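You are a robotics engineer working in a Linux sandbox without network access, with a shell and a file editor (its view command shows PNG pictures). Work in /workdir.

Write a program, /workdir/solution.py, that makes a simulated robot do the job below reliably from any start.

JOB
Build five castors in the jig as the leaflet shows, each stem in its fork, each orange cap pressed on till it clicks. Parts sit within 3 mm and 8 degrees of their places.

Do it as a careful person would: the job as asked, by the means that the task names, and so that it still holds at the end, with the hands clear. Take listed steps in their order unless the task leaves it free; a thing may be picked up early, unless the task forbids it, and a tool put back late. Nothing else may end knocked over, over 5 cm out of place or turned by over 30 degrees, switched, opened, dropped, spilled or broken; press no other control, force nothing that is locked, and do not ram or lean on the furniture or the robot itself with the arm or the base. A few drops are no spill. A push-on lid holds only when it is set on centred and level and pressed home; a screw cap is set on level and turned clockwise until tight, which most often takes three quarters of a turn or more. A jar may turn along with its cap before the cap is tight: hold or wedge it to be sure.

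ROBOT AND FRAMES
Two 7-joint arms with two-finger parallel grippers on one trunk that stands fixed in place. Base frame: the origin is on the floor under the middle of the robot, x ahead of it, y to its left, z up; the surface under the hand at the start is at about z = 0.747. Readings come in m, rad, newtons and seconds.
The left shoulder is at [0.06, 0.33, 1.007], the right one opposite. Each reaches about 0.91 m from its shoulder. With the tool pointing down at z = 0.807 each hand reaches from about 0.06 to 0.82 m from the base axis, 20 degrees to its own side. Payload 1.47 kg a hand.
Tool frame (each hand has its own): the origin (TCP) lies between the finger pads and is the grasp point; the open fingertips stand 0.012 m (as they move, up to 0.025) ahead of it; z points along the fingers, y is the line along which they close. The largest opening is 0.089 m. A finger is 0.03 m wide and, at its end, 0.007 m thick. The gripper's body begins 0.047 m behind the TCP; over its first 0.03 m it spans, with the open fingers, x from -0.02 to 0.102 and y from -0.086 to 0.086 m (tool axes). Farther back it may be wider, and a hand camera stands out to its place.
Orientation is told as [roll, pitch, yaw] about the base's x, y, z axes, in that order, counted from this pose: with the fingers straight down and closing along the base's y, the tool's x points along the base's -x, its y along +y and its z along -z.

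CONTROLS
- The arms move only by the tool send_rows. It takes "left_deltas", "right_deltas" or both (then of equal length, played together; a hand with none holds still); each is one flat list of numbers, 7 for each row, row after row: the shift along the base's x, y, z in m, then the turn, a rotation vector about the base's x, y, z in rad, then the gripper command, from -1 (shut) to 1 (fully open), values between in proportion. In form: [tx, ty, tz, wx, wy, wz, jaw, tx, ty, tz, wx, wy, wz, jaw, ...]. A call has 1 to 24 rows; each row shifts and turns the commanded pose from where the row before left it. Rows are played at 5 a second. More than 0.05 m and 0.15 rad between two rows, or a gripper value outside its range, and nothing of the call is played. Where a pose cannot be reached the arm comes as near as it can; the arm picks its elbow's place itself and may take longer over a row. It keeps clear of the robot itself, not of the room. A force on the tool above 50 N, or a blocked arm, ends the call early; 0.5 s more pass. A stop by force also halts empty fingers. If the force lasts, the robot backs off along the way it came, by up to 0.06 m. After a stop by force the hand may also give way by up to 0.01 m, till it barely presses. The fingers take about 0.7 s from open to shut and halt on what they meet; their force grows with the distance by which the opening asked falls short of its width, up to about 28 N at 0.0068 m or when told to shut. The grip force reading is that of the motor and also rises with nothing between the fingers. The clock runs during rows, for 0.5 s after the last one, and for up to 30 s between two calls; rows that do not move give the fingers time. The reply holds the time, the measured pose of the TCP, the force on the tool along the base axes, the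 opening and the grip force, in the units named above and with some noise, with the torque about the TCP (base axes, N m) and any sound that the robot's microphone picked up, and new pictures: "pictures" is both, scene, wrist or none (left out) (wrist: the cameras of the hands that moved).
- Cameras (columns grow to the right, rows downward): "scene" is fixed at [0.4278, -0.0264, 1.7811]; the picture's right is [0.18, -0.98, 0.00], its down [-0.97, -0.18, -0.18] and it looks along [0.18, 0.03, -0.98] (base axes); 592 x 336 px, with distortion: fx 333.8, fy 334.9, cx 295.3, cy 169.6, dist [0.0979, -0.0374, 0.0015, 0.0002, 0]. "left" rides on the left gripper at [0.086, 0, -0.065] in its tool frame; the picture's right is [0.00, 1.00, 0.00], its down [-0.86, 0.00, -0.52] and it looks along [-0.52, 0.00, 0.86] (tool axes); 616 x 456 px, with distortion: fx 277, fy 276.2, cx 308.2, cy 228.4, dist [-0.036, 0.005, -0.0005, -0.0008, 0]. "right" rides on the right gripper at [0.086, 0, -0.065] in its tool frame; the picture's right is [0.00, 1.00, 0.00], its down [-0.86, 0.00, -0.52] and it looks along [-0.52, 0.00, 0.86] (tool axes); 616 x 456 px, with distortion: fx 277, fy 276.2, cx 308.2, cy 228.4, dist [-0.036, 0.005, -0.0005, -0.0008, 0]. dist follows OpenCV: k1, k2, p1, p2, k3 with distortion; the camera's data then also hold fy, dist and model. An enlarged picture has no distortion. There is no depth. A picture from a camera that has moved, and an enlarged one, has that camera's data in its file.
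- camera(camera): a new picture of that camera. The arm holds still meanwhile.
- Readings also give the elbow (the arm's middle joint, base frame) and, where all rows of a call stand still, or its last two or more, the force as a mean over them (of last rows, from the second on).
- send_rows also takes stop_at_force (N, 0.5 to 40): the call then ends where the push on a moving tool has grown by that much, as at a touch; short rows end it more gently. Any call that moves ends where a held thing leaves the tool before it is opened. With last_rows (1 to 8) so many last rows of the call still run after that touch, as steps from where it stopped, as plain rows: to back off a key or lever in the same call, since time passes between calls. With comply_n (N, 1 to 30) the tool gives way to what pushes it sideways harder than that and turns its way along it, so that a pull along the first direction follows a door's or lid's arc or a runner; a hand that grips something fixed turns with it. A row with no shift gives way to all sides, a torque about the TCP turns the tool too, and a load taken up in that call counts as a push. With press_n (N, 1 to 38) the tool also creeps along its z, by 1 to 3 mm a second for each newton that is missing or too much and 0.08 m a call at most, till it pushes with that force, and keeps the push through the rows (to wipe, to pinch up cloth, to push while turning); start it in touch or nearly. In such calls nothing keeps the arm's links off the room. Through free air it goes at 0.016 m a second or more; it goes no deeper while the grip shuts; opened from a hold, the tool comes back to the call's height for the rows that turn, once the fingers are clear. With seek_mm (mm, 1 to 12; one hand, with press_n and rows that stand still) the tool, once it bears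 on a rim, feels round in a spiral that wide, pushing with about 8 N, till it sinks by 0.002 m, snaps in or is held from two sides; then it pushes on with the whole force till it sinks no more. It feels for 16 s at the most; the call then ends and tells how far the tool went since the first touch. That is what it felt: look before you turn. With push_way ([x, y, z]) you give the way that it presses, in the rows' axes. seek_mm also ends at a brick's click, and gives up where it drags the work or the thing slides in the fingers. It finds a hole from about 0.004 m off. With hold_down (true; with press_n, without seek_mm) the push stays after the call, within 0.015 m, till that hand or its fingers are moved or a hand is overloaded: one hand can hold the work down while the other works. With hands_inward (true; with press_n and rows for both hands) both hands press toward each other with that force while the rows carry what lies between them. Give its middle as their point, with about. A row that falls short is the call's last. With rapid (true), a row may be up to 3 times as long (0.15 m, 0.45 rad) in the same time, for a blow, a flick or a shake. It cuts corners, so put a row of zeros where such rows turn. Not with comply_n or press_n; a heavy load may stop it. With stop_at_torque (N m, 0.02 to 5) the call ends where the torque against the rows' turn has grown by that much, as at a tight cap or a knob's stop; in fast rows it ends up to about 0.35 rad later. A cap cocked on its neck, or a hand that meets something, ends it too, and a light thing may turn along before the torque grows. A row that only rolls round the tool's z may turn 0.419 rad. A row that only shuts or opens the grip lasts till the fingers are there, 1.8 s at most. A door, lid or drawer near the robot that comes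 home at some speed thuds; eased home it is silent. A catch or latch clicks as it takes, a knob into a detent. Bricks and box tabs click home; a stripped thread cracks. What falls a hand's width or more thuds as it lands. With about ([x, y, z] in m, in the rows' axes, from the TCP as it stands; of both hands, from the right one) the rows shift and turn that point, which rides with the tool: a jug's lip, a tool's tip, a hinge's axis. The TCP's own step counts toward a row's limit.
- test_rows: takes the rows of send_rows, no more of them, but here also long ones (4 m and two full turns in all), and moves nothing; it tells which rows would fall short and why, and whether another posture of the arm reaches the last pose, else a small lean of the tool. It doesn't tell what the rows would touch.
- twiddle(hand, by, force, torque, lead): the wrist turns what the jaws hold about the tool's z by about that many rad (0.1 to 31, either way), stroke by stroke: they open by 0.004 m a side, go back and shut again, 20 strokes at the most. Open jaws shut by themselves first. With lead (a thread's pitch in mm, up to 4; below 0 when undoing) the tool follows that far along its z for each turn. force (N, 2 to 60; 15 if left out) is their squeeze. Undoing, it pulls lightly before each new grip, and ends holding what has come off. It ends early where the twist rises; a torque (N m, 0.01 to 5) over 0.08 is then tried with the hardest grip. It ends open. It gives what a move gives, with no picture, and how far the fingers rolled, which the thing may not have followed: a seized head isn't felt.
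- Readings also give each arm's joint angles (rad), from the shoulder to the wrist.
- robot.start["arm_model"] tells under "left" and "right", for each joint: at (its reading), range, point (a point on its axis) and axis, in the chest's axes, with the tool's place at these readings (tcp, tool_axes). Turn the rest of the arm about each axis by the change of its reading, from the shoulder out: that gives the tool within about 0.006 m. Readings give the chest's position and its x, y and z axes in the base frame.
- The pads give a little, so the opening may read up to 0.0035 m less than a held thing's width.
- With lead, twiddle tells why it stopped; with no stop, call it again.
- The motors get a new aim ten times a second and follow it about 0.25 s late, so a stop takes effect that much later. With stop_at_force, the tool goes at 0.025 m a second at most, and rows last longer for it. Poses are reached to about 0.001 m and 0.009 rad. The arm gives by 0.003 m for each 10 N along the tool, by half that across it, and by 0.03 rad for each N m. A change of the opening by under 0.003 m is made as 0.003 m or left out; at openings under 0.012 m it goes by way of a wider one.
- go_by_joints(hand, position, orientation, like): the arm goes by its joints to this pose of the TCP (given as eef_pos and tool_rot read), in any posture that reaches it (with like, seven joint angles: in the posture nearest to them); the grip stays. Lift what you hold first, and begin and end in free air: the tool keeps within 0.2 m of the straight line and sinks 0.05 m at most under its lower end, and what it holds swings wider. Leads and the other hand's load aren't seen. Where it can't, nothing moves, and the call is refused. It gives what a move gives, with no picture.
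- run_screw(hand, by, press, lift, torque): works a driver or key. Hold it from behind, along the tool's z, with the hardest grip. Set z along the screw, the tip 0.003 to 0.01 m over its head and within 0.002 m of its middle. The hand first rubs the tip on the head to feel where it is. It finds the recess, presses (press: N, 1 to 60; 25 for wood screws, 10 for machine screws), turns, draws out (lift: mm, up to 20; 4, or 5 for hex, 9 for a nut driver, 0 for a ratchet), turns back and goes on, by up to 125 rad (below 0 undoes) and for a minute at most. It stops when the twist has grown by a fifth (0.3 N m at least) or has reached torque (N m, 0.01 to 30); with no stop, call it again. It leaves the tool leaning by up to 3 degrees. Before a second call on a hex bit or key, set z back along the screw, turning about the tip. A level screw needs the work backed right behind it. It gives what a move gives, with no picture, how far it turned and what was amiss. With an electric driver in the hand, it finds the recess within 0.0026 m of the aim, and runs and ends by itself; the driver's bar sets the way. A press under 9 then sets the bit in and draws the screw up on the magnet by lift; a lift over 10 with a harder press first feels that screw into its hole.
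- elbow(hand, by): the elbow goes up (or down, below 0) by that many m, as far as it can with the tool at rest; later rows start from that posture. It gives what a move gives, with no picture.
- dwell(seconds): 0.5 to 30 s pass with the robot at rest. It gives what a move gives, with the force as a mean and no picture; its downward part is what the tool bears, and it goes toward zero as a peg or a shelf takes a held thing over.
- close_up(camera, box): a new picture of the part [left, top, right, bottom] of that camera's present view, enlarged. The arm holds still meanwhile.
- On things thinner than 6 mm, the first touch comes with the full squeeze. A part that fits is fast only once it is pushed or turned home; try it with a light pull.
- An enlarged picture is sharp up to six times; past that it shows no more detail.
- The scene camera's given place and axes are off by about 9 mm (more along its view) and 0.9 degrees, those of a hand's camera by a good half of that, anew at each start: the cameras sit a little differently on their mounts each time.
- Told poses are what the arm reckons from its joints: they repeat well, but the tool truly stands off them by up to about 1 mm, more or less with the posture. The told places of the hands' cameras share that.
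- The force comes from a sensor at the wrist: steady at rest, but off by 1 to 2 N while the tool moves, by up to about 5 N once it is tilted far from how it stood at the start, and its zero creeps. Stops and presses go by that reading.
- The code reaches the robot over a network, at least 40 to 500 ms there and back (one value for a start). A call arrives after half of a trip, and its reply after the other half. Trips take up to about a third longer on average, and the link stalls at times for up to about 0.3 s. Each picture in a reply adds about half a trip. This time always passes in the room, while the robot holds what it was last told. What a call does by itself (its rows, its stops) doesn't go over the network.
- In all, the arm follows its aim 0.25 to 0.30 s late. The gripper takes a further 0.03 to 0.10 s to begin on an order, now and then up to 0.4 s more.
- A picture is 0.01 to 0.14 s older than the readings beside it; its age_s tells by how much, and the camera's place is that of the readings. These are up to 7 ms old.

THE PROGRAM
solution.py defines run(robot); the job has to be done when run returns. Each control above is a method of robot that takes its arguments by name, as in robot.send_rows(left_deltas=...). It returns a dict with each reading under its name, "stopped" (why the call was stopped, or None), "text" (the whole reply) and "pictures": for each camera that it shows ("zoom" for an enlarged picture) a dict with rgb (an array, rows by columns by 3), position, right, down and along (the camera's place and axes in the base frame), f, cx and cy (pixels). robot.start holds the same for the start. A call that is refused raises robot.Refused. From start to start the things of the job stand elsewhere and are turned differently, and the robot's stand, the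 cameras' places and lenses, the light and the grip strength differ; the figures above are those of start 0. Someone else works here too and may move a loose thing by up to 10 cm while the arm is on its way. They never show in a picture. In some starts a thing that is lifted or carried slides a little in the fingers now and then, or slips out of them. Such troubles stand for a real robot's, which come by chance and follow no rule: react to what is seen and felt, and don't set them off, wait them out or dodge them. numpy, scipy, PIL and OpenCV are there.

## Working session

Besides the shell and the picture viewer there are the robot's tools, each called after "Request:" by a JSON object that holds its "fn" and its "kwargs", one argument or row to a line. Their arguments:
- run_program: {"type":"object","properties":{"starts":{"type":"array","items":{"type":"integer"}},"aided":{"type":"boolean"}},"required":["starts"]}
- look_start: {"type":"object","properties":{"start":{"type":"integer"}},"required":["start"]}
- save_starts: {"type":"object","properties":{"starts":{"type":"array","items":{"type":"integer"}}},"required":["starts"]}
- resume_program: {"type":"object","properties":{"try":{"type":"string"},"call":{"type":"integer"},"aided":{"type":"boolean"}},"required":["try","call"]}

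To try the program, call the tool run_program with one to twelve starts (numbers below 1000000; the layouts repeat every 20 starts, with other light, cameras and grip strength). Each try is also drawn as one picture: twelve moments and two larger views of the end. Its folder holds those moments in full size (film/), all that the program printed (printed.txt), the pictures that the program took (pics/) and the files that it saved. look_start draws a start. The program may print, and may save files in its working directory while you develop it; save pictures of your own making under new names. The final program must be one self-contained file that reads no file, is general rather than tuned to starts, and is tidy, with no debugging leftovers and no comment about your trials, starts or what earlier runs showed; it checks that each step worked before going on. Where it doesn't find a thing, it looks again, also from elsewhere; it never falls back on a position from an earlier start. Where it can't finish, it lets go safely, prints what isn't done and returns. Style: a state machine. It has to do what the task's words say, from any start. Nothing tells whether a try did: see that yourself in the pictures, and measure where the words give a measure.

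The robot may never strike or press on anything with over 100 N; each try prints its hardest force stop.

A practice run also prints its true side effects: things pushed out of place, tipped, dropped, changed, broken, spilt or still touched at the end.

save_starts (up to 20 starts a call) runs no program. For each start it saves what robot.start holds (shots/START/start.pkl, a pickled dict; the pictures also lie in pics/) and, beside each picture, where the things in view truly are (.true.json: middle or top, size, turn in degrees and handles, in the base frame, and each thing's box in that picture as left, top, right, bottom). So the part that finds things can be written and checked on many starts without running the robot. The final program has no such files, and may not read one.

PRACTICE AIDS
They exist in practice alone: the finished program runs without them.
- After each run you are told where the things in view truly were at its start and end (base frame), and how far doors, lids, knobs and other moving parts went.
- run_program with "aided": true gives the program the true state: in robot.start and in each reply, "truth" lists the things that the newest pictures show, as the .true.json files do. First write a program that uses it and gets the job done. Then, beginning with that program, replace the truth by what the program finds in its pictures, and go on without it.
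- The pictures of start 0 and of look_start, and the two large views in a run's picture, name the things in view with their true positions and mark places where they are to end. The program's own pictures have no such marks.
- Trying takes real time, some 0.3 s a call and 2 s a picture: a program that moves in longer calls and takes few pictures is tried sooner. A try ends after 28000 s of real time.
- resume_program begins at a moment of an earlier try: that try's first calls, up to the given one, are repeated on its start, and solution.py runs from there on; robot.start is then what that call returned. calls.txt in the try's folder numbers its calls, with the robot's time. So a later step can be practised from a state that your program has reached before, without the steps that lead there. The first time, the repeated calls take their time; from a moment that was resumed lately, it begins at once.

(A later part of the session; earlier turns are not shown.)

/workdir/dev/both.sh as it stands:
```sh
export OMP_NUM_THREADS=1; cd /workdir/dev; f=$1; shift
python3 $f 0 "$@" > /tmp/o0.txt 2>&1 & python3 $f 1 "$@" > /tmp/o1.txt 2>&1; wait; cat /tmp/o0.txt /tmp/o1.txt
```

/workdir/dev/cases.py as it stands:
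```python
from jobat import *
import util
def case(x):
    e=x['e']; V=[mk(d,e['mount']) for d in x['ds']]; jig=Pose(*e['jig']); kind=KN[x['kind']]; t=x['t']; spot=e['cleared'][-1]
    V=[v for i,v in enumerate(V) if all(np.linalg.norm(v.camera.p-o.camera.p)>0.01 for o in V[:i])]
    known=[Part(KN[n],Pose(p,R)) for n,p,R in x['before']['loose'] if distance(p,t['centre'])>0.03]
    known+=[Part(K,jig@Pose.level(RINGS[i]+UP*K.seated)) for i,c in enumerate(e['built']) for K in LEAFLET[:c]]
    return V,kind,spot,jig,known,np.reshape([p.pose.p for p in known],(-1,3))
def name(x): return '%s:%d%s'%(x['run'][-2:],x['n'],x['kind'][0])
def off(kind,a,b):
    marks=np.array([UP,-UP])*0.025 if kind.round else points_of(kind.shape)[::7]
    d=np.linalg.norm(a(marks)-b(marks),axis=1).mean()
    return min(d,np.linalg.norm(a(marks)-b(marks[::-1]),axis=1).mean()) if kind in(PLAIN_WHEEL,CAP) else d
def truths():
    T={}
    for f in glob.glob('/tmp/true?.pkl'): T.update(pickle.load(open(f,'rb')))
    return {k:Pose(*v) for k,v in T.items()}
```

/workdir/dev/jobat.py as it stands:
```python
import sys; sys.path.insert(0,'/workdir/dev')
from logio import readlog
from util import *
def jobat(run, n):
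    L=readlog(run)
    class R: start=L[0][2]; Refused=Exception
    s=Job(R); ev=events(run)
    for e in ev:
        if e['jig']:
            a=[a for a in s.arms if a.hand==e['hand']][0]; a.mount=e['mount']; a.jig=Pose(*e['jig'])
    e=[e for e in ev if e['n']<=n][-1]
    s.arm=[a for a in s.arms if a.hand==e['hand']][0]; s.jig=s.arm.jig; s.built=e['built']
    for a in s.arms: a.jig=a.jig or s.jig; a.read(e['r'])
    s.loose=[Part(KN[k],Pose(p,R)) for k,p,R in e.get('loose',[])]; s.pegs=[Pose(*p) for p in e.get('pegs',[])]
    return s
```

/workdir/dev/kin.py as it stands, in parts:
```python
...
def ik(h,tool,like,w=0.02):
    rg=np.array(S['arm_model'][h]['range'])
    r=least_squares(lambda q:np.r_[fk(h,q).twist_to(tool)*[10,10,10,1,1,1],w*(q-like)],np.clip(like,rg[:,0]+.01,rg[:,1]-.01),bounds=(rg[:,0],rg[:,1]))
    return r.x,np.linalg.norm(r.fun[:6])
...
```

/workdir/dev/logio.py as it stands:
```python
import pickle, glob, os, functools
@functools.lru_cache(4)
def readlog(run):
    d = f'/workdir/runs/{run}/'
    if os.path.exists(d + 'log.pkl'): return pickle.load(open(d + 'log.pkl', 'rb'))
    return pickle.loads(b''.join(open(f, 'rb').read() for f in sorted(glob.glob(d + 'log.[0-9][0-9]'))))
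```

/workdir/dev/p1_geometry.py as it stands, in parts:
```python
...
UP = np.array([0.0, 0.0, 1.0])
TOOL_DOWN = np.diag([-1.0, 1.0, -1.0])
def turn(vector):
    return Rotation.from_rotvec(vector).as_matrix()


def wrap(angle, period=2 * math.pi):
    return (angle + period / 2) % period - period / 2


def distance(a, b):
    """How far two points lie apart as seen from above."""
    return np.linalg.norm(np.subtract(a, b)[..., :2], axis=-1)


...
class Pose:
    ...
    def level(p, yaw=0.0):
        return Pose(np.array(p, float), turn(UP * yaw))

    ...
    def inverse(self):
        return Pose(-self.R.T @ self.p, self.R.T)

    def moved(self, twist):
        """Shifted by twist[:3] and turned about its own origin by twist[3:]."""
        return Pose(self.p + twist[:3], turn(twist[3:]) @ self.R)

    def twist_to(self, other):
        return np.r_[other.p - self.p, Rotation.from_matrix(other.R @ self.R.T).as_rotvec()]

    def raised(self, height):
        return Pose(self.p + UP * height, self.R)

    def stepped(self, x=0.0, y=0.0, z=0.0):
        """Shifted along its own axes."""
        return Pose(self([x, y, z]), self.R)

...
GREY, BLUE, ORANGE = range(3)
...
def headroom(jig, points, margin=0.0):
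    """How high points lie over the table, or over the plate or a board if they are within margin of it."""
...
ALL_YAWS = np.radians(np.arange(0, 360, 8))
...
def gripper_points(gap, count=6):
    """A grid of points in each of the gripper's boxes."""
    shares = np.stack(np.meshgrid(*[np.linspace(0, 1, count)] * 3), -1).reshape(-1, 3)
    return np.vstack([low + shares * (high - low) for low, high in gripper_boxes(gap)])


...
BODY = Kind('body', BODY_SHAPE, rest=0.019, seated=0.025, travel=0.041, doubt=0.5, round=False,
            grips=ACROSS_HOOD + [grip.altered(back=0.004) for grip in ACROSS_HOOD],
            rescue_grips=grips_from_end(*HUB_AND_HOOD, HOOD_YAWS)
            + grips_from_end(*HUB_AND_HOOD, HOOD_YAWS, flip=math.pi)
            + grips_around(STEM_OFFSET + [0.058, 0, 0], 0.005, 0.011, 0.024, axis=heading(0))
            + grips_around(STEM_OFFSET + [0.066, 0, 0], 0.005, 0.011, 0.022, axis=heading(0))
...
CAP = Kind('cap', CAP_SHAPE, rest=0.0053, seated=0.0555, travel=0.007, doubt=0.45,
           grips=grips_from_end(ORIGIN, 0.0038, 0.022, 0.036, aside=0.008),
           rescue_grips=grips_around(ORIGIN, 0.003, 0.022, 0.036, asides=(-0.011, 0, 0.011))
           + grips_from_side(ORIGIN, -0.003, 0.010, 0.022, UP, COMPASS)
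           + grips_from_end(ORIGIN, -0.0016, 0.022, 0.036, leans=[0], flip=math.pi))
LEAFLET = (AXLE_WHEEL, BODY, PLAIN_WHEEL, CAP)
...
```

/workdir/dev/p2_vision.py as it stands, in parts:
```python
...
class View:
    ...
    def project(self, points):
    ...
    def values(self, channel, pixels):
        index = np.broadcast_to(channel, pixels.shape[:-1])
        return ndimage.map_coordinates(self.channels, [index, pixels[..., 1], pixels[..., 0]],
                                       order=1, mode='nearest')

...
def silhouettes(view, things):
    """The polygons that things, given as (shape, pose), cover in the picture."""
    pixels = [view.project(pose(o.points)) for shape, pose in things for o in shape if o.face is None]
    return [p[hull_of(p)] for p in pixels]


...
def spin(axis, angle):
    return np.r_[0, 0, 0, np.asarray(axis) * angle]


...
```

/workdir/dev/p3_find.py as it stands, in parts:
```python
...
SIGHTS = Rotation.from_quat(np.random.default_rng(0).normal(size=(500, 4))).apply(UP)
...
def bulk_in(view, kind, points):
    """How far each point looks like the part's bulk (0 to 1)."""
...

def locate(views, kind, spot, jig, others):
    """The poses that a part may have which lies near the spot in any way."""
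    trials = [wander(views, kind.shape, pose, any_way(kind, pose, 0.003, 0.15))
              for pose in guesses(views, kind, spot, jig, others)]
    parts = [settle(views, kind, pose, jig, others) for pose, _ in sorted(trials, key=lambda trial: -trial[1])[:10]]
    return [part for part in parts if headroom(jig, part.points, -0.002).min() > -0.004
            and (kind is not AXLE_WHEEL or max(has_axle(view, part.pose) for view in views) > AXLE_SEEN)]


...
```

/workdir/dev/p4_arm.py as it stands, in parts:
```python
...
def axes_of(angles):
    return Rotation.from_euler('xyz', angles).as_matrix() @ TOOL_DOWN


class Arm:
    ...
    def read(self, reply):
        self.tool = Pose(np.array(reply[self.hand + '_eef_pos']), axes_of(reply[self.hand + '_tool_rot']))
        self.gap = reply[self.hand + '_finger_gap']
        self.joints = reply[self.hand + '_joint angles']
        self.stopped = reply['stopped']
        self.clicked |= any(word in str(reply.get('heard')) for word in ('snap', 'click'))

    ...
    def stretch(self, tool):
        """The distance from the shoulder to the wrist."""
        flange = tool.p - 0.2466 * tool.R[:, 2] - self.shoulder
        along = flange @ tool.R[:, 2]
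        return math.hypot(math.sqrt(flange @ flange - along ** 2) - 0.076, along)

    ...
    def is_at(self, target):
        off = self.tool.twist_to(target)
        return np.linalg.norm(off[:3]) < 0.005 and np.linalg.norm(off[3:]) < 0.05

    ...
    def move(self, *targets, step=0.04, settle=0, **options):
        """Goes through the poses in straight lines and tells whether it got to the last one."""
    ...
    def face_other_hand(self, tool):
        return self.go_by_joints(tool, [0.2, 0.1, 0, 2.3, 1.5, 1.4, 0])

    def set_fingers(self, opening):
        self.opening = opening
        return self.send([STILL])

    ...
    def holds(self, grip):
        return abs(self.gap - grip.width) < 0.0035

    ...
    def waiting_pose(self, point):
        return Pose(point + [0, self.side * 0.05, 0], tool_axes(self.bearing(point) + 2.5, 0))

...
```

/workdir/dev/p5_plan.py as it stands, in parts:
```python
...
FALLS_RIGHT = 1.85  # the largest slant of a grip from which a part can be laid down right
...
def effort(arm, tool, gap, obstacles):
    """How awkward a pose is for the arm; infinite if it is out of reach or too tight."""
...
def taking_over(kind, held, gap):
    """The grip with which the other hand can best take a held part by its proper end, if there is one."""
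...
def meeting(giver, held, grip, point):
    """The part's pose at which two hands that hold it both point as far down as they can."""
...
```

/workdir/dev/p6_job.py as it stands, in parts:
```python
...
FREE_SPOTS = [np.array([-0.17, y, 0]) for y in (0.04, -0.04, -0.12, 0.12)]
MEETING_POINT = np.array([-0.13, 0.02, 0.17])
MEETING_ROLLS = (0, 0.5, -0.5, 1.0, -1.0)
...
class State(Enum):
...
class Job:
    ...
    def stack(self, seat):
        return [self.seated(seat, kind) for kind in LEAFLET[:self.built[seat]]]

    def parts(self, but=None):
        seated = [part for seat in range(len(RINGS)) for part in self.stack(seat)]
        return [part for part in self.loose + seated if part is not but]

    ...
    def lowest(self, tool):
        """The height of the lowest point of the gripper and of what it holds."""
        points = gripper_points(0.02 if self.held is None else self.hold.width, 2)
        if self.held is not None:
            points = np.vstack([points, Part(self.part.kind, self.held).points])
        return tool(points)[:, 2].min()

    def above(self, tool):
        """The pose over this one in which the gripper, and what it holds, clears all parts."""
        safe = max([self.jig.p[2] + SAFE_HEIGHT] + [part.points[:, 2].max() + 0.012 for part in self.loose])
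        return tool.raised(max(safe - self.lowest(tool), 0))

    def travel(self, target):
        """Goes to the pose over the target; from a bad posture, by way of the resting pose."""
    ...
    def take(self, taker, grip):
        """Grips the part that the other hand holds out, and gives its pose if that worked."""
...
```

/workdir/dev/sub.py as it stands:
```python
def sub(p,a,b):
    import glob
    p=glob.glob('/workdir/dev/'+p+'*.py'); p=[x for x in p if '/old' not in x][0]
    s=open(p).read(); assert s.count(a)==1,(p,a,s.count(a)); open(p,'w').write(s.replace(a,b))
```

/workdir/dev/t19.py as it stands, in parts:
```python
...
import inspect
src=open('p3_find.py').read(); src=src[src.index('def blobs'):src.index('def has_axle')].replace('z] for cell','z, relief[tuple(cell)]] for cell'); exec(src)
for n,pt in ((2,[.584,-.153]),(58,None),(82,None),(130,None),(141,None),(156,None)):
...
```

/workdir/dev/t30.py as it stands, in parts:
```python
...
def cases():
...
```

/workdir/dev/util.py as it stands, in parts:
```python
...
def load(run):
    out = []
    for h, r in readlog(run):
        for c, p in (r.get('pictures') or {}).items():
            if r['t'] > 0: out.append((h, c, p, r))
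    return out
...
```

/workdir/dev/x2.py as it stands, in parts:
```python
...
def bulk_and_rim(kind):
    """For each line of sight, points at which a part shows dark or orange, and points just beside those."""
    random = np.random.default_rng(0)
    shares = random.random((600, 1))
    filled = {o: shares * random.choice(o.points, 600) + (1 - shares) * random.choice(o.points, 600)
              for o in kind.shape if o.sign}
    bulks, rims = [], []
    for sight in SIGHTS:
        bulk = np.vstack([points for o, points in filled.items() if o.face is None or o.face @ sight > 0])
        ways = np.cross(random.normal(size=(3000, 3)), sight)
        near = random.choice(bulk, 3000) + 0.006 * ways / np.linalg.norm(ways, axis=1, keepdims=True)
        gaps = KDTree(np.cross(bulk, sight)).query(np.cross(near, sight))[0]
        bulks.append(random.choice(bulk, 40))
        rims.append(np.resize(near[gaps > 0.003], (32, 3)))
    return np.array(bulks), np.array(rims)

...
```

```bash
cd /workdir/dev && cat > x3.py <<'EOF'
RIMW, CLIP, BLOCK, MINW, UNI = 0.7, 0.6, 2.0, 0.0, 0
@lru_cache
def bulk_and_rim(kind, uni):
    """For each line of sight, points at which a part shows dark or orange, and points just beside those."""
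    random = np.random.default_rng(0)
    shares = random.random((600, 1))
    filled = {o: shares * random.choice(o.points, 600) + (1 - shares) * random.choice(o.points, 600)
              for o in kind.shape if o.sign}
    bulks, rims = [], []
    for sight in SIGHTS:
        bulk = np.vstack([points for o, points in filled.items() if o.face is None or o.face @ sight > 0])
        if uni:
            bulk = bulk[np.unique(np.round(np.cross(bulk, sight) / 0.0015), axis=0, return_index=True)[1]]
        ways = np.cross(random.normal(size=(3000, 3)), sight)
        near = random.choice(bulk, 3000) + 0.006 * ways / np.linalg.norm(ways, axis=1, keepdims=True)
        gaps = KDTree(np.cross(bulk, sight)).query(np.cross(near, sight))[0]
        bulks.append(random.choice(bulk, 40))
        rims.append(np.resize(near[gaps > 0.003], (32, 3)))
    return np.array(bulks), np.array(rims)

def guesses(views, kind, spot, jig, others, count=50):
    step, random = 0.002, np.random.default_rng(0)
    low = np.r_[spot[:2] - 0.09, jig.p[2] - 0.02]
    grid = low + step * np.stack(np.meshgrid(*map(np.arange, (90, 90, 58)), indexing='ij'), -1)

    def cells(points):
        return np.ravel_multi_index(np.moveaxis(((points - low) / step + 0.5).astype(int), -1, 0), grid.shape[:3], 'clip')

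    others = [other for other in others if distance(other.pose.p, spot) < 0.14]
    looks = []
    for view in views:
        look = bulk_in(view, kind, grid)
        if CLIP < 1:
            mask = np.zeros(view.channels.shape[1:], np.uint8)
            for polygon in silhouettes(view, [other.figure for other in others if (other.kind is CAP) == (kind is CAP)]):
                cv2.fillConvexPoly(mask, polygon.astype(np.int32), 1)
            px = view.project(grid)
            look = np.where(ndimage.map_coordinates(mask, [px[..., 1], px[..., 0]], order=0), np.minimum(look, CLIP), look)
        looks.append(look)
    taken = headroom(jig, grid) < -0.002
    for other in others:
        taken.put(cells(other.pose(other.kind.surface)), True)
    bulks, rims = bulk_and_rim(kind, UNI)
    middle = bulks.mean((0, 1))
    core = 0.9 * (random.choice(kind.surface, 60) - middle) + middle
    fills = [(1 - MINW) * look + MINW * np.min(looks, 0) for look in looks]

    def score(places, axes):
        def mean(volume, points):
            return volume.take(cells((points - middle) @ axes.transpose(0, 2, 1) + places[:, None])).mean(1)
        sights = [((view.camera.p - spot) @ axes @ SIGHTS.T).argmax(1) for view in views]
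        agreement = [mean(fill, bulks[sight]) - RIMW * mean(look, rims[sight]) for fill, look, sight in zip(fills, looks, sights)]
        return np.mean(agreement, 0) - BLOCK * mean(taken, core)

    odds = ((np.mean(fills, 0) + 0.01) ** 4 * ~taken * np.exp(-0.5 * (distance(grid, spot) / 0.016) ** 2)).ravel()
    places = random.choice(grid.reshape(-1, 3), 20000, p=odds / odds.sum())
    axes = Rotation.from_quat(random.normal(size=(len(places), 4))).as_matrix()
    scores = score(places, axes)
    for keep, spread in ((3000, 1), (2000, 1), (1000, 0.8), (1000, 0.6), (600, 0.4), (600, 0.3)):
        best = np.argsort(-scores)[:keep]
        places, axes, scores = places[best], axes[best], scores[best]
        for _ in range(8):
            twists = random.normal(0, spread, (2, keep, 3))
            trial = places + 0.004 * twists[0], turn(0.25 * twists[1]) @ axes
            new = score(*trial)
            better = new > scores
            places[better], axes[better], scores[better] = trial[0][better], trial[1][better], new[better]
    marks = np.array([UP, -UP]) * 0.025 if kind.round else core
    poses = []
    for k in np.argsort(-scores):
        pose = Pose(places[k] - axes[k] @ middle, axes[k])
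        if len(poses) < count and all(np.abs(pose(marks) - other(marks)).max() > 0.01 for other in poses):
            poses.append(pose)
    return poses
EOF
cat > t48.py <<'EOF'
"""rank of the first good guess: t48.py half kinds 'variants'"""
from cases import *
T=truths(); old=util.guesses
exec(open('x3.py').read(),util.__dict__); new=util.guesses
variants=eval(sys.argv[3]); k=-1
for x in pickle.load(open('/tmp/cases.pkl','rb')):
    if name(x) not in T or x['kind'][0] not in sys.argv[2]: continue
    k+=1
    if k%2!=int(sys.argv[1]): continue
    V,kind,spot,jig,known,taken=case(x); line='%-8s'%name(x)
    for v in variants:
        if v: util.RIMW,util.CLIP,util.BLOCK,util.MINW,util.UNI=v
        G=(new if v else old)(V,kind,spot,jig,known,count=50); d=np.array([off(kind,g,T[name(x)]) for g in G])*1e3
        line+=' | %2s %4.1f'%(np.argmax(d<8) if d.min()<8 else '--',d.min())
    print(line,flush=True)
EOF
time sh both.sh t48.py b '[None,(.7,.6,2,0,0),(.7,.6,2,0,1),(.7,1,2,0,1),(.7,1,2,1,1),(.7,.6,2,1,1),(.7,1,2,.5,1)]'
```

```text
38:239b  | --  8.4 | -- 18.9 | 39  5.1 | --  8.0 | 22  4.8 | 10  5.9 | 18  4.1
38:276b  |  3  3.8 | -- 19.4 | 10  6.4 | -- 11.0 | --  9.3 | 10  6.7 | 18  5.6
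39:268b  |  0  4.1 |  3  4.5 |  0  3.1 |  0  3.8 |  0  3.7 |  0  2.1 |  0  3.3
39:344b  |  0  4.3 |  1  4.0 |  0  4.7 |  0  4.7 |  0  4.7 |  0  4.7 |  0  4.4
40:318b  |  1  6.0 |  3  4.4 |  0  4.2 |  1  5.2 |  0  2.5 |  0  4.0 |  0  4.3
42:320b  |  0  7.8 |  1  7.5 | 32  7.7 | --  9.3 |  5  6.0 | 11  2.4 |  2  7.4
43:321b  |  6  5.0 |  0  5.8 |  1  2.8 |  1  4.8 |  0  4.6 |  0  4.1 |  0  3.3
46:214b  |  1  1.8 |  1  5.8 |  0  5.6 |  0  5.3 | 20  6.1 |  0  2.0 | 38  6.3
47:294b  |  0  2.9 |  0  5.3 |  0  4.2 |  0  4.2 |  0  4.6 |  0  4.6 |  0  3.9
47:347b  |  1  3.1 | -- 10.1 |  0  3.6 |  1  4.4 |  0  3.3 |  0  3.2 |  1  4.8
47:402b  |  1  3.3 |  6  7.5 |  2  3.7 |  1  3.7 |  0  3.4 |  0  2.6 |  0  3.5
47:455b  |  1  3.7 | -- 21.5 | 20  5.1 |  0  5.1 |  2  2.4 |  2  3.9 |  3  6.0
46:265b  |  1  5.3 |  0  3.7 |  4  5.0 |  2  4.8 |  0  4.8 |  0  4.1 |  0  4.9
38:262b  | 14  3.7 | -- 17.6 | 33  4.8 |  5  4.2 |  8  7.4 | 12  3.5 | 10  5.7
38:312b  |  0  1.5 |  0  3.4 |  2  3.9 |  2  6.9 |  0  4.8 |  0  2.9 |  3  2.9
39:292b  |  2  4.3 |  0  1.6 |  0  4.9 |  0  4.9 |  0  1.8 |  0  1.8 |  0  3.3
39:384b  |  0  4.2 | --  8.9 | --  9.5 |  0  5.7 |  0  5.2 |  1  6.9 |  0  4.8
40:360b  |  0  2.4 | -- 27.7 |  7  5.3 | 32  5.3 |  1  5.3 |  1  5.3 |  3  5.1
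43:234b  |  1  2.8 | 36  3.7 |  0  1.5 |  0  3.7 |  0  3.8 |  0  2.8 |  0  2.7
44:192b  |  0  4.2 | -- 27.5 |  5  3.4 |  4  4.2 |  1  4.7 |  4  4.6 |  0  4.6
46:418b  |  2  5.7 | --  8.1 |  2  6.3 |  0  6.8 |  3  6.9 |  0  5.2 |  0  3.9
47:320b  |  0  4.6 |  1  3.2 |  0  5.3 |  0  4.4 |  0  3.1 |  0  3.1 |  0  4.1
47:374b  |  0  3.7 |  0  3.5 |  1  3.7 |  5  2.9 |  0  3.1 |  0  3.1 |  0  4.1
47:429b  |  0  4.0 |  1  3.4 |  1  3.9 |  2  4.8 |  0  3.7 |  0  3.7 |  0  1.6
48:322b  |  0  2.6 | -- 24.4 |  5  4.5 |  5  4.5 |  0  2.4 |  0  2.4 |  0  2.6
46:329b  |  0  1.7 |  0  5.9 |  0  5.1 |  1  3.3 |  0  3.0 |  0  2.5 |  1  5.2
real	2m48.002s
user	5m18.032s
sys	0m13.403s
```

```bash
cd /workdir/dev && time sh both.sh t48.py apc '[None,(.7,.6,2,0,0),(.7,.6,2,0,1),(.7,1,2,0,1),(.7,.6,2,.5,1),(.7,.6,2,1,1)]'; sh both.sh t48.py b '[(.7,.6,2,.5,1),(.7,.6,2,.7,1)]'
```

```text
39:60c   |  0  1.0 |  0  2.2 |  0  2.3 |  0  2.3 |  0  2.7 |  0  1.7
39:258a  | -- 16.9 |  0  3.3 |  1  3.8 |  1  3.8 |  1  5.1 |  6  4.3
40:122a  | -- 11.2 |  1  2.0 |  1  5.5 |  1  5.5 |  2  4.4 | -- 21.5
42:116c  |  0  3.1 |  0  3.9 |  0  3.1 |  0  3.1 |  0  3.2 |  0  4.6
42:412p  | 14  6.7 |  0  3.8 |  0  4.1 |  0  3.6 |  0  3.2 |  0  3.5
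43:75c   |  0  3.2 |  0  6.2 |  0  7.3 |  0  7.3 |  0  7.1 |  0  3.9
43:190a  | 13  4.4 |  0  4.2 |  0  5.4 |  0  5.4 |  0  1.5 |  0  2.6
45:137a  | --  9.4 |  1  2.4 |  0  1.5 |  0  2.3 |  0  1.5 |  1  2.2
45:825p  | -- 41.2 |  0  1.9 |  0  3.1 |  0  2.2 | 48  2.4 | -- 26.6
50:464c  |  0  2.1 |  0  2.1 |  0  3.7 |  0  2.1 |  0  2.5 |  0  5.4
51:181a  | -- 13.5 |  0  3.7 |  0  4.7 |  0  3.9 |  0  3.1 |  0  3.1
39:180a  | -- 12.7 |  0  3.6 |  0  2.4 |  0  5.1 |  0  3.6 |  0  4.7
40:87a   | -- 14.5 |  0  3.4 |  0  6.0 |  0  6.0 |  0  2.9 |  0  2.6
42:60c   |  0  1.8 |  0  3.7 |  1  4.7 |  1  4.7 |  0  2.1 |  0  3.2
42:153c  |  0  7.2 |  1  5.2 |  0  5.2 |  0  5.2 |  1  3.4 |  2  6.7
42:436p  |  3  4.0 |  0  4.3 |  0  4.0 |  0  4.0 |  0  2.5 |  0  2.5
43:166a  | -- 13.5 |  0  6.4 |  0  4.9 |  0  4.4 |  1  4.5 |  0  5.8
48:166a  | -- 10.4 |  1  3.3 |  1  5.1 |  3  4.5 |  7  7.0 | --  9.2
45:418p  | -- 32.3 |  0  2.7 |  0  2.3 |  0  3.9 |  3  4.2 | -- 18.2
46:154a  | --  9.7 |  1  4.8 |  1  5.6 |  1  5.2 |  0  4.3 |  0  2.2
51:65a   | 15  7.3 |  0  2.5 |  1  3.6 |  1  3.6 |  0  3.7 |  1  4.4
38:239b  | 28  6.3 | 18  5.6
38:276b  | 33  4.4 | --  8.0
39:268b  |  0  2.6 |  0  3.2
39:344b  |  0  4.4 |  0  2.8
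40:318b  |  0  4.0 |  0  3.5
42:320b  |  7  2.5 |  9  6.8
43:321b  |  0  4.6 |  0  3.3
46:214b  |  0  4.7 |  0  2.7
47:294b  |  0  3.9 |  0  4.7
47:347b  |  0  4.3 |  0  3.6
47:402b  |  0  4.3 |  0  1.9
47:455b  |  2  5.6 |  0  4.7
46:265b  |  0  5.8 |  0  3.9
38:262b  | 27  4.0 |  3  3.8
38:312b  |  1  3.7 |  0  4.4
39:292b  |  0  3.3 |  0  2.6
39:384b  |  0  6.7 | 12  6.3
40:360b  |  4  3.5 |  3  4.0
43:234b  |  0  1.9 |  0  3.1
44:192b  |  2  4.7 |  2  3.7
46:418b  |  0  5.4 |  0  4.1
47:320b  |  0  3.7 |  0  4.7
47:374b  |  0  3.5 |  0  3.7
47:429b  |  0  3.4 |  2  4.1
48:322b  |  0  2.6 |  0  3.7
46:329b  |  0  4.2 |  0  5.8
real	2m24.511s
user	4m20.941s
sys	0m12.562s
```

```bash
cd /workdir/dev && mkdir -p old5 && cp p?_*.py old5/ && cat > /tmp/ed.py <<'EOF'
s=open('p3_find.py').read()
a=s.index('@lru_cache\ndef skin_and_rims'); b=s.index('def locate(')
new='''@lru_cache
def bulk_and_rim(kind):
    """For each line of sight, points at which a part shows dark or orange, and points just beside those."""
    random = np.random.default_rng(0)
    shares = random.random((600, 1))
    filled = {o: shares * random.choice(o.points, 600) + (1 - shares) * random.choice(o.points, 600)
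              for o in kind.shape if o.sign}
    bulks, rims = [], []
    for sight in SIGHTS:
        bulk = np.vstack([points for o, points in filled.items() if o.face is None or o.face @ sight > 0])
        bulk = bulk[np.unique(np.round(np.cross(bulk, sight) / 0.0015), axis=0, return_index=True)[1]]
        ways = np.cross(random.normal(size=(3000, 3)), sight)
        near = random.choice(bulk, 3000) + 0.006 * ways / np.linalg.norm(ways, axis=1, keepdims=True)
        gaps = KDTree(np.cross(bulk, sight)).query(np.cross(near, sight))[0]
        bulks.append(random.choice(bulk, 40))
        rims.append(np.resize(near[gaps > 0.003], (32, 3)))
    return np.array(bulks), np.array(rims)


def likeness(view, kind, points, others):
    """How far each point looks like the part's bulk (0 to 1); less so where other parts account for that."""
    pixels = view.project(points)
    if kind is CAP:
        value = view.values(ORANGE, pixels)
        look = (value - np.median(value)) / 0.25
    else:
        value = np.log(view.values(GREY, pixels))
        dark, light = np.percentile(value, [3, 70])
        look = 1.4 * (light - value) / (light - dark)
    most = np.ones(view.channels.shape[1:], np.float32)
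    for polygon in silhouettes(view, [other.figure for other in others if (other.kind is CAP) == (kind is CAP)]):
        cv2.fillConvexPoly(most, polygon.astype(np.int32), 0.6)
    most = ndimage.map_coordinates(most, [pixels[..., 1], pixels[..., 0]], order=0, mode='nearest')
    return np.minimum(ndimage.gaussian_filter(np.clip(look, 0, 1), 0.8), most)


def climb(score, places, axes, random):
    """Betters the most promising of many poses by random steps, and gives them with the best first."""
    scores = score(places, axes)
    for keep, spread in ((3000, 1), (2000, 1), (1000, 0.8), (1000, 0.6), (600, 0.4), (600, 0.3)):
        best = np.argsort(-scores)[:keep]
        places, axes, scores = places[best], axes[best], scores[best]
        for _ in range(8):
            twists = random.normal(0, spread, (2, keep, 3))
            trial = places + 0.004 * twists[0], turn(0.25 * twists[1]) @ axes
            new = score(*trial)
            better = new > scores
            places[better], axes[better], scores[better] = trial[0][better], trial[1][better], new[better]
    return [Pose(places[k], axes[k]) for k in np.argsort(-scores)]


def guesses(views, kind, spot, jig, others, count=50):
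    """Poses near the spot in which a part fills the bulk that the views show, clear of the other parts."""
    step, size, random = 0.002, (90, 90, 58), np.random.default_rng(0)
    low = np.r_[spot[:2] - 0.09, jig.p[2] - 0.02]
    grid = low + step * np.stack(np.meshgrid(*map(np.arange, size), indexing='ij'), -1)

    def cells(points):
        return np.ravel_multi_index(np.moveaxis(((points - low) / step + 0.5).astype(int), -1, 0), size, 'clip')

    others = [other for other in others if distance(other.pose.p, spot) < 0.14]
    taken = headroom(jig, grid) < -0.002
    for other in others:
        taken.put(cells(other.pose(other.kind.surface)), True)
    looks = [likeness(view, kind, grid, others) for view in views]
    fills = [np.min(looks, 0)] * len(looks) if kind is BODY else looks  # only a body is dark from every side
    bulks, rims = bulk_and_rim(kind)
    middle = bulks.mean((0, 1))
    core = 0.9 * (random.choice(kind.surface, 60) - middle) + middle

    def score(places, axes):
        def mean(volume, points):
            return volume.take(cells((points - middle) @ axes.transpose(0, 2, 1) + places[:, None])).mean(1)

        sights = [((view.camera.p - spot) @ axes @ SIGHTS.T).argmax(1) for view in views]
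        agreement = [mean(fill, bulks[sight]) - 0.7 * mean(look, rims[sight])
                     for fill, look, sight in zip(fills, looks, sights)]
        return np.mean(agreement, 0) - 2 * mean(taken, core)

    odds = ((np.mean(fills, 0) + 0.01) ** 4 * ~taken * np.exp(-0.5 * (distance(grid, spot) / 0.016) ** 2)).ravel()
    places = random.choice(grid.reshape(-1, 3), 20000, p=odds / odds.sum())
    axes = Rotation.from_quat(random.normal(size=(len(places), 4))).as_matrix()
    marks = np.array([UP, -UP]) * 0.025 if kind.round else core
    poses = []
    for centred in climb(score, places, axes, random):
        pose = centred.stepped(*-middle)
        if len(poses) < count and all(np.abs(pose(marks) - other(marks)).max() > 0.01 for other in poses):
            poses.append(pose)
    return poses


'''
open('p3_find.py','w').write(s[:a]+new+s[b:])
EOF
python3 /tmp/ed.py && cd .. && time sh dev/both.sh t40.py
```

```text
38:239b t48>47 s0.72 x7 | 38:276b t11>172 s0.86 x10 MISS | 39:60c t90>90 s0.82 x8 | 39:258a t90>90 s0.75 x7 | 39:292b t15>13 s0.81 x10 | 39:384b t165>164 s0.63 x9 | 40:122a t118>117 s0.83 x7 | 40:318b t164>163 s0.86 x2 | 42:60c t180>179 s0.99 x10 | 42:153c t180>179 s1.00 x10 | 42:412p t13>13 s0.92 x10 | 43:75c t124>125 s1.00 x6 | 43:190a t29>30 s0.87 x10 | 43:321b t165>165 s0.78 x10 | 46:214b t16>15 s0.67 x5 | 47:294b t15>15 s0.89 x10 | 47:347b t15>15 s0.83 x10 | 47:402b t15>15 s0.81 x10 | 47:455b t38>38 s0.78 x7 | 48:322b t28>28 s0.80 x9 | 45:418p t60>59 s0.93 x10 | 46:154a t10>10 s0.87 x10 | 46:329b t15>14 s0.80 x10 | 51:65a t118>117 s0.85 x10 | 
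mean time 16.2
38:262b t172>172 s0.77 x10 | 38:312b t155>153 s0.78 x10 | 39:180a t30>30 s0.93 x10 | 39:268b t76>76 s0.86 x5 | 39:344b t123>123 s0.78 x10 | 40:87a t12>12 s0.88 x10 | 40:178b t165>118 s0.28 x1 MISS | 40:360b t165>164 s0.88 x7 | 42:116c t180>180 s1.00 x10 | 42:320b t14>13 s0.60 x8 | 42:436p t177>0 s0.88 x10 | 43:166a t23>24 s0.91 x10 | 43:234b t31>30 s0.79 x9 | 44:192b t37>37 s0.81 x10 | 46:418b t16>15 s0.70 x1 | 47:320b t15>15 s0.87 x10 | 47:374b t15>15 s0.91 x10 | 47:429b t15>15 s0.94 x10 | 48:166a t117>116 s0.84 x5 | 45:137a t118>117 s0.87 x7 | 45:825p t60>60 s0.91 x10 | 46:265b t166>166 s0.74 x10 | 50:464c t90>88 s0.96 x6 | 51:181a t14>14 s0.90 x10 | 
mean time 17.0
real	6m51.207s
user	13m9.254s
sys	0m6.716s
```

```bash
cd /workdir/dev && cat > t49.py <<'EOF'
from kin import *
for h,side in (('right',-1),('left',1)):
    for half in (1.57,1.3,1.0):
      for roll in (0,-0.5,0.5):
        z=turn([0,roll,0])@np.array([0,-side*np.sin(half),-np.cos(half)]); out=[]
        for a in np.radians([0,60,120,180,240,300]):
            x0=np.array([1.,0,0]); x0-=z*(x0@z); x0/=np.linalg.norm(x0); x=turn(z*a)@x0
            R=np.array([x,np.cross(z,x),z]).T
            t=Pose(np.array([0.417,0,0.922])-0.04*z,R)
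            th=math.atan2(x[2],x[0]); pred=wrap(-th-1.0)
            q,e=ik(h,t,np.array([0.2,0.1,0,2.3,1.5,1.4,pred]),w=np.array([.05,.05,.05,.02,.02,.02,.0001]))
            out.append('%5.1f/%5.1f%s'%(pred,q[6],'' if e<0.01 else '!'))
        print(h[0],half,roll,' '.join(out),q.round(1))
EOF
OMP_NUM_THREADS=1 python3 t49.py
```

```text
r 1.57 0  -1.0/ -1.2   0.0/ -0.1   1.1/  0.9   2.1/  2.0  -3.1/ -3.1!  -2.0/ -2.2 [ 0.2  0.3 -0.   2.5  1.7  1.5 -2.2]
r 1.57 -0.5  -1.0/ -1.2   0.0/ -0.1   1.1/  0.9   2.1/  2.0  -3.1/ -3.1!  -2.0/ -2.2 [ 0.2  0.3 -0.   2.5  1.7  1.5 -2.2]
r 1.57 0.5  -1.0/ -1.2   0.0/ -0.1   1.1/  0.9   2.1/  2.0  -3.1/ -3.1!  -2.0/ -2.2 [ 0.2  0.3 -0.   2.5  1.7  1.5 -2.2]
r 1.3 0  -1.0/ -0.9   0.0/  0.1   1.1/  1.1   2.1/  2.2  -3.1/ -3.0  -2.0/ -2.0 [ 0.2  0.   0.   2.5  1.6  1.2 -2. ]
r 1.3 -0.5  -1.0/ -1.0   0.0/  0.0   1.1/  1.1   2.1/  2.1  -3.1/ -3.1!  -2.0/ -2.1 [ 0.2 -0.   0.   2.6  1.8  1.2 -2.1]
r 1.3 0.5  -1.0/ -0.9   0.0/  0.1   1.1/  1.2   2.2/  2.2  -3.1/ -3.0  -2.0/ -2.0 [ 0.2  0.2 -0.   2.4  1.5  1.4 -2. ]
r 1.0 0  -1.0/ -0.6  -0.0/  0.4   1.2/  1.5   2.1/  2.5   3.1/  1.9  -2.0/ -1.7 [ 0.3 -0.1  0.1  2.5  1.4  0.9 -1.7]
r 1.0 -0.5  -1.1/ -0.9  -0.0/  0.2   1.1/  1.2   2.0/  2.3   3.1/  3.1!  -2.0/ -1.9 [ 0.3 -0.2  0.2  2.6  1.8  0.7 -1.9]
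r 1.0 0.5  -0.9/ -0.6   0.0/  0.5   1.2/  1.5   2.3/  2.5  -3.1/ -2.7  -2.0/ -1.6 [ 0.2  0.1  0.   2.2  1.2  1.3 -1.6]
l 1.57 0  -1.0/ -1.2  -2.0/ -2.2  -3.1/ -3.1   2.1/  2.0   1.1/  0.9   0.0/ -0.1 [ 0.2  0.3 -0.   2.5  1.7  1.5 -0.1]
l 1.57 -0.5  -1.0/ -1.2  -2.0/ -2.2  -3.1/ -3.1   2.1/  2.0   1.1/  0.9   0.0/ -0.1 [ 0.2  0.3 -0.   2.5  1.7  1.5 -0.1]
l 1.57 0.5  -1.0/ -1.2  -2.0/ -2.2  -3.1/ -3.1   2.1/  2.0   1.1/  0.9   0.0/ -0.1 [ 0.2  0.3 -0.   2.5  1.7  1.5 -0.1]
l 1.3 0  -1.0/ -0.9  -2.0/ -2.0  -3.1/ -3.0   2.1/  2.2   1.1/  1.1   0.0/  0.1 [0.2 0.  0.  2.5 1.6 1.2 0.1]
l 1.3 -0.5  -1.0/ -1.0  -2.0/ -2.1  -3.1/ -3.1!   2.1/  2.1   1.1/  1.1   0.0/  0.0 [ 0.2 -0.   0.   2.6  1.8  1.2  0. ]
l 1.3 0.5  -1.0/ -0.9  -2.0/ -2.0  -3.1/ -3.0   2.2/  2.2   1.1/  1.2   0.0/  0.1 [ 0.2  0.2 -0.   2.4  1.5  1.4  0.1]
l 1.0 0  -1.0/ -0.6  -2.0/ -1.7   3.1/  1.9   2.1/  2.5   1.2/  1.5  -0.0/  0.4 [ 0.3 -0.1  0.1  2.5  1.4  0.9  0.4]
l 1.0 -0.5  -1.1/ -0.9  -2.0/ -1.9   3.1/  3.1!   2.0/  2.3   1.1/  1.2  -0.0/  0.2 [ 0.3 -0.2  0.2  2.6  1.8  0.7  0.2]
l 1.0 0.5  -0.9/ -0.6  -2.0/ -1.6  -3.1/ -2.7   2.3/  2.5   1.2/  1.5   0.0/  0.5 [0.2 0.1 0.  2.2 1.2 1.3 0.5]
```

```bash
cd /workdir/dev && cat > /tmp/ed.py <<'EOF'
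from sub import sub
sub('p1_', "ALL_YAWS = np.radians(np.arange(0, 360, 8))", "ALL_YAWS = np.radians(np.arange(0, 360, 7.5))")
sub('p4_', '''def axes_of(angles):
    return Rotation.from_euler('xyz', angles).as_matrix() @ TOOL_DOWN
''', '''def axes_of(angles):
    return Rotation.from_euler('xyz', angles).as_matrix() @ TOOL_DOWN


def facing_roll(tool):
    """The angle of the last joint with which a hand points at the other one in this pose."""
    return wrap(-math.atan2(tool.R[2, 0], tool.R[0, 0]) - 0.9)
''')
sub('p4_', "[0.2, 0.1, 0, 2.3, 1.5, 1.4, 0])", "[0.2, 0.1, 0, 2.5, 1.6, 1.3, facing_roll(tool)])")
sub('p5_', '''    """The grip with which the other hand can best take a held part by its proper end, if there is one."""''',
 '''    """The grips with which the other hand can best take a held part by its proper end."""''')
sub('p5_', '''            return grips[np.argmax(rooms)]
    return None
''', '''            return [grip for grip, room in zip(grips, rooms) if room > 0.95 * max(rooms)]
    return []
''')
sub('p5_', '''def righting(''', '''def meetings(giver, held, grips, point):
    """Grips for the other hand, each with a pose of the part at which neither wrist is near its stop."""
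    options = []
    for roll in (0, 0.4, -0.4, 0.8, -0.8, 1.2, -1.2):
        for grip in grips:
            pose = meeting(giver, held, grip, point).moved(spin([0, 1, 0], roll))
            strain = max(abs(facing_roll(pose @ tool)) for tool in (held.inverse(), grip.tool))
            if strain < 2.55:
                options.append((strain + 2 * abs(roll), grip, pose))
    return [option[1:] for option in sorted(options, key=lambda option: option[0])]


def righting(''')
sub('p6_', "MEETING_ROLLS = (0, 0.5, -0.5, 1.0, -1.0)\n", "")
sub('p6_', '''        grip = self.hold.slant > FALLS_RIGHT and taking_over(kind, self.held, self.hold.width)
        if not grip:
            return State.PUT_DOWN
        point = self.jig(MEETING_POINT)
        self.travel(giver.waiting_pose(point))
        taker.set_fingers(grip.opening)
        poses = [meeting(giver, self.held, grip, point).moved(spin([0, 1, 0], roll)) for roll in MEETING_ROLLS]
        pose = None
        if any(giver.holds(self.hold) and giver.face_other_hand(pose @ self.held.inverse())
               and taker.face_other_hand((pose @ grip.tool).stepped(x=-0.05, z=-0.06)) for pose in poses):
            pose = self.take(taker, grip)
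''', '''        grips = taking_over(kind, self.held, self.hold.width) if self.hold.slant > FALLS_RIGHT else []
        point, pose = self.jig(MEETING_POINT), None
        options = meetings(giver, self.held, grips, point)
        if not options:
            return State.PUT_DOWN
        self.travel(giver.waiting_pose(point))
        taker.set_fingers(grips[0].opening)
        for grip, offered in options[:6]:
            if (giver.holds(self.hold) and giver.face_other_hand(offered @ self.held.inverse())
                    and taker.face_other_hand((offered @ grip.tool).stepped(x=-0.05, z=-0.06))):
                pose = self.take(taker, grip)
                break
''')
sub('p6_', '''        spot = max((self.jig(spot * [1, -arm.side, 1]) for spot in FREE_SPOTS),
                   key=lambda spot: min(distance(obstacles, spot).min(), 0.09))
        axes = righting(self.part.kind, self.held, self.hold.width)
        tools = [Pose.level(spot, yaw) @ Pose(-axes @ self.held.p, axes) for yaw in ALL_YAWS]
        tool = min((tool.raised(self.level - self.lowest(tool)) for tool in tools),
                   key=lambda tool: effort(arm, tool, opening, obstacles) - 3 * min(arm.stretch(tool), 0.58))
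        if arm.holds(self.hold) and (self.travel(tool) or not arm.stopped):
            arm.move(arm.tool.raised(self.level - 0.02 - self.lowest(arm.tool)), step=0.005, stop_at_force=3)
        if not arm.holds(self.hold):
''', '''        spots = [self.jig(spot * [1, -arm.side, 1]) for spot in FREE_SPOTS]
        axes = righting(self.part.kind, self.held, self.hold.width)
        for spot in sorted(spots, key=lambda spot: -min(distance(obstacles, spot).min(), 0.09)):
            tools = [Pose.level(spot, yaw) @ Pose(-axes @ self.held.p, axes) for yaw in ALL_YAWS]
            tool = min((tool.raised(self.level - self.lowest(tool)) for tool in tools),
                       key=lambda tool: effort(arm, tool, opening, obstacles) - 3 * min(arm.stretch(tool), 0.58))
            if not arm.holds(self.hold) or self.travel(tool) or arm.is_at(self.above(tool), slack=4):
                break
        if arm.holds(self.hold):
            arm.move(arm.tool.raised(self.level - 0.02 - self.lowest(arm.tool)), step=0.005, stop_at_force=3)
        if not arm.holds(self.hold):
''')
sub('p4_', '''    def is_at(self, target):
        off = self.tool.twist_to(target)
        return np.linalg.norm(off[:3]) < 0.005 and np.linalg.norm(off[3:]) < 0.05
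''', '''    def is_at(self, target, slack=1):
        off = self.tool.twist_to(target) / slack
        return np.linalg.norm(off[:3]) < 0.005 and np.linalg.norm(off[3:]) < 0.05
''')
EOF
PYTHONPATH=. python3 /tmp/ed.py; cat > t50.py <<'EOF'
"""do all hand-overs have a meeting?"""
from jobat import *
s=jobat('020_start46',279)
for kind in LEAFLET:
    G=[g for g in kind.rescue_grips if g.slant>FALLS_RIGHT]; G=G[::max(1,len(G)//60)]; out=[]; t=time.time()
    for g in G:
        held=g.tool.inverse(); grips=taking_over(kind,held,g.width)
        if not grips: out.append('-'); continue
        for giver in s.arms:
            o=meetings(giver,held,grips,s.jig(MEETING_POINT))
            if not o: out.append('NONE'); continue
            gr,pose=o[0]; a,b=pose@g.tool,pose@gr.tool
            low=min(a(gripper_points(g.width))[:,2].min(),b(gripper_points(gr.opening))[:,2].min())
            out.append('%d/%d:%.1f,%.1f,%d'%(len(grips),len(o),facing_roll(a),facing_roll(b),low*1e3))
    print(kind,len(G),'%.0fs'%(time.time()-t),' '.join(out[::3]),'NONE' in out)
EOF
OMP_NUM_THREADS=1 python3 t50.py
```

```text
axle wheel 62 5s 2/11:0.7,-0.9,853 2/5:-2.5,-0.9,890 2/11:0.7,-0.9,866 2/11:0.7,-0.9,853 2/5:-2.5,2.2,875 2/11:0.7,-0.9,866 2/5:-2.5,-0.9,890 2/5:-2.5,2.2,875 2/11:0.7,-0.9,853 2/5:-2.5,2.2,890 2/11:0.7,-0.9,866 2/11:0.7,-0.9,853 2/5:2.2,-2.5,832 2/5:2.2,-2.5,832 2/5:-0.9,-2.5,832 2/5:-2.5,2.2,835 2/5:-2.5,2.2,835 2/5:-2.5,-0.9,835 2/5:-2.5,-0.9,839 2/5:-2.5,-0.9,839 2/5:-2.5,-0.9,839 2/11:0.7,-0.9,826 2/11:0.7,-0.9,826 2/11:0.7,-0.9,826 2/5:-2.5,2.2,842 2/5:-2.5,-0.9,842 2/5:-2.5,-0.9,842 2/5:-2.5,2.2,845 2/5:-2.5,2.2,845 2/5:-2.5,2.2,845 2/11:0.7,-0.9,830 2/11:0.7,-0.9,830 2/5:-2.5,-0.9,848 2/5:-2.5,2.2,848 2/5:-2.5,2.2,848 2/5:-2.5,2.2,848 2/5:-2.5,2.2,853 2/5:-2.5,-0.9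,853 2/5:-2.5,-0.9,857 2/5:-2.5,-0.9,857 2/5:-2.5,-0.9,857 2/5:-2.5,2.2,857 False
body 64 1s - - - - - - 3/10:2.0,0.9,862 1/4:-1.5,2.3,844 1/5:2.5,-1.1,849 1/1:-2.2,-1.2,842 1/5:-1.4,-2.1,877 1/3:1.8,2.4,832 1/4:1.5,-2.3,888 1/6:0.9,-1.6,856 1/6:-0.9,1.6,829 1/3:2.3,1.9,851 1/6:-1.4,-1.0,863 - 1/5:2.0,-1.0,881 1/7:-1.1,1.0,868 1/5:1.9,-0.8,852 2/11:-1.3,0.6,866 1/3:1.8,2.4,848 1/4:2.2,-1.4,846 1/3:1.8,2.5,838 3/11:-2.2,0.2,810 1/3:1.8,2.4,829 1/4:1.3,-2.5,868 1/4:-2.5,-1.8,876 1/4:-0.1,2.5,858 1/4:2.2,-0.3,829 1/4:2.2,1.6,834 1/6:1.6,-1.2,869 1/3:2.4,2.1,869 1/7:-0.9,-0.3,854 - False
plain wheel 64 5s 2/11:0.7,-0.9,853 2/5:-2.5,-0.9,873 2/11:0.7,-0.9,866 2/11:0.7,-0.9,853 2/5:-2.5,2.2,864 2/11:0.7,-0.9,866 2/5:-2.5,2.2,873 2/5:-2.5,2.2,864 2/11:0.7,-0.9,853 2/5:-2.5,-0.9,873 2/11:0.7,-0.9,866 2/11:0.7,-0.9,853 2/5:-2.5,2.2,864 2/11:0.7,-0.9,866 2/5:-2.5,2.2,873 2/5:-2.5,-0.9,864 2/11:0.7,-0.9,853 2/5:-2.5,-0.9,873 2/11:0.7,-0.9,866 2/11:0.7,-0.9,853 2/5:-2.5,2.2,864 2/11:0.7,-0.9,866 2/5:-2.5,-0.9,873 2/5:-2.5,2.2,864 2/11:0.7,-0.9,853 2/5:-2.5,2.2,873 2/11:0.7,-0.9,866 2/11:0.7,-0.9,853 2/5:-2.5,-0.9,864 2/11:0.7,-0.9,866 2/5:-2.5,2.2,873 2/5:-2.5,2.2,864 2/11:0.7,-0.9,853 2/5:-2.5,2.2,873 2/11:0.7,-0.9,866 2/11:0.7,-0.9,853 2/5:-2.5,-0.9,864 2/11:0.7,-0.9,866 2/5:-2.5,-0.9,873 2/5:-2.5,2.2,864 2/11:0.7,-0.9,853 2/5:-2.5,2.2,873 2/11:0.7,-0.9,866 False
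cap 63 8s - 2/5:-2.5,2.2,866 2/11:0.7,-0.9,846 - 2/5:-2.5,2.2,866 2/11:0.7,-0.9,846 - - - 2/5:-2.5,2.2,866 2/11:0.7,-0.9,846 - 2/5:-2.5,-0.9,866 2/11:0.7,-0.9,846 - - - 2/5:-2.5,-0.9,866 2/11:0.7,-0.9,846 - 2/5:-2.5,2.2,866 2/11:0.7,-0.9,846 - - - 2/5:-2.5,-0.9,866 2/5:2.2,-2.5,832 2/5:-0.9,-2.5,832 2/5:-0.9,-2.5,832 False
```

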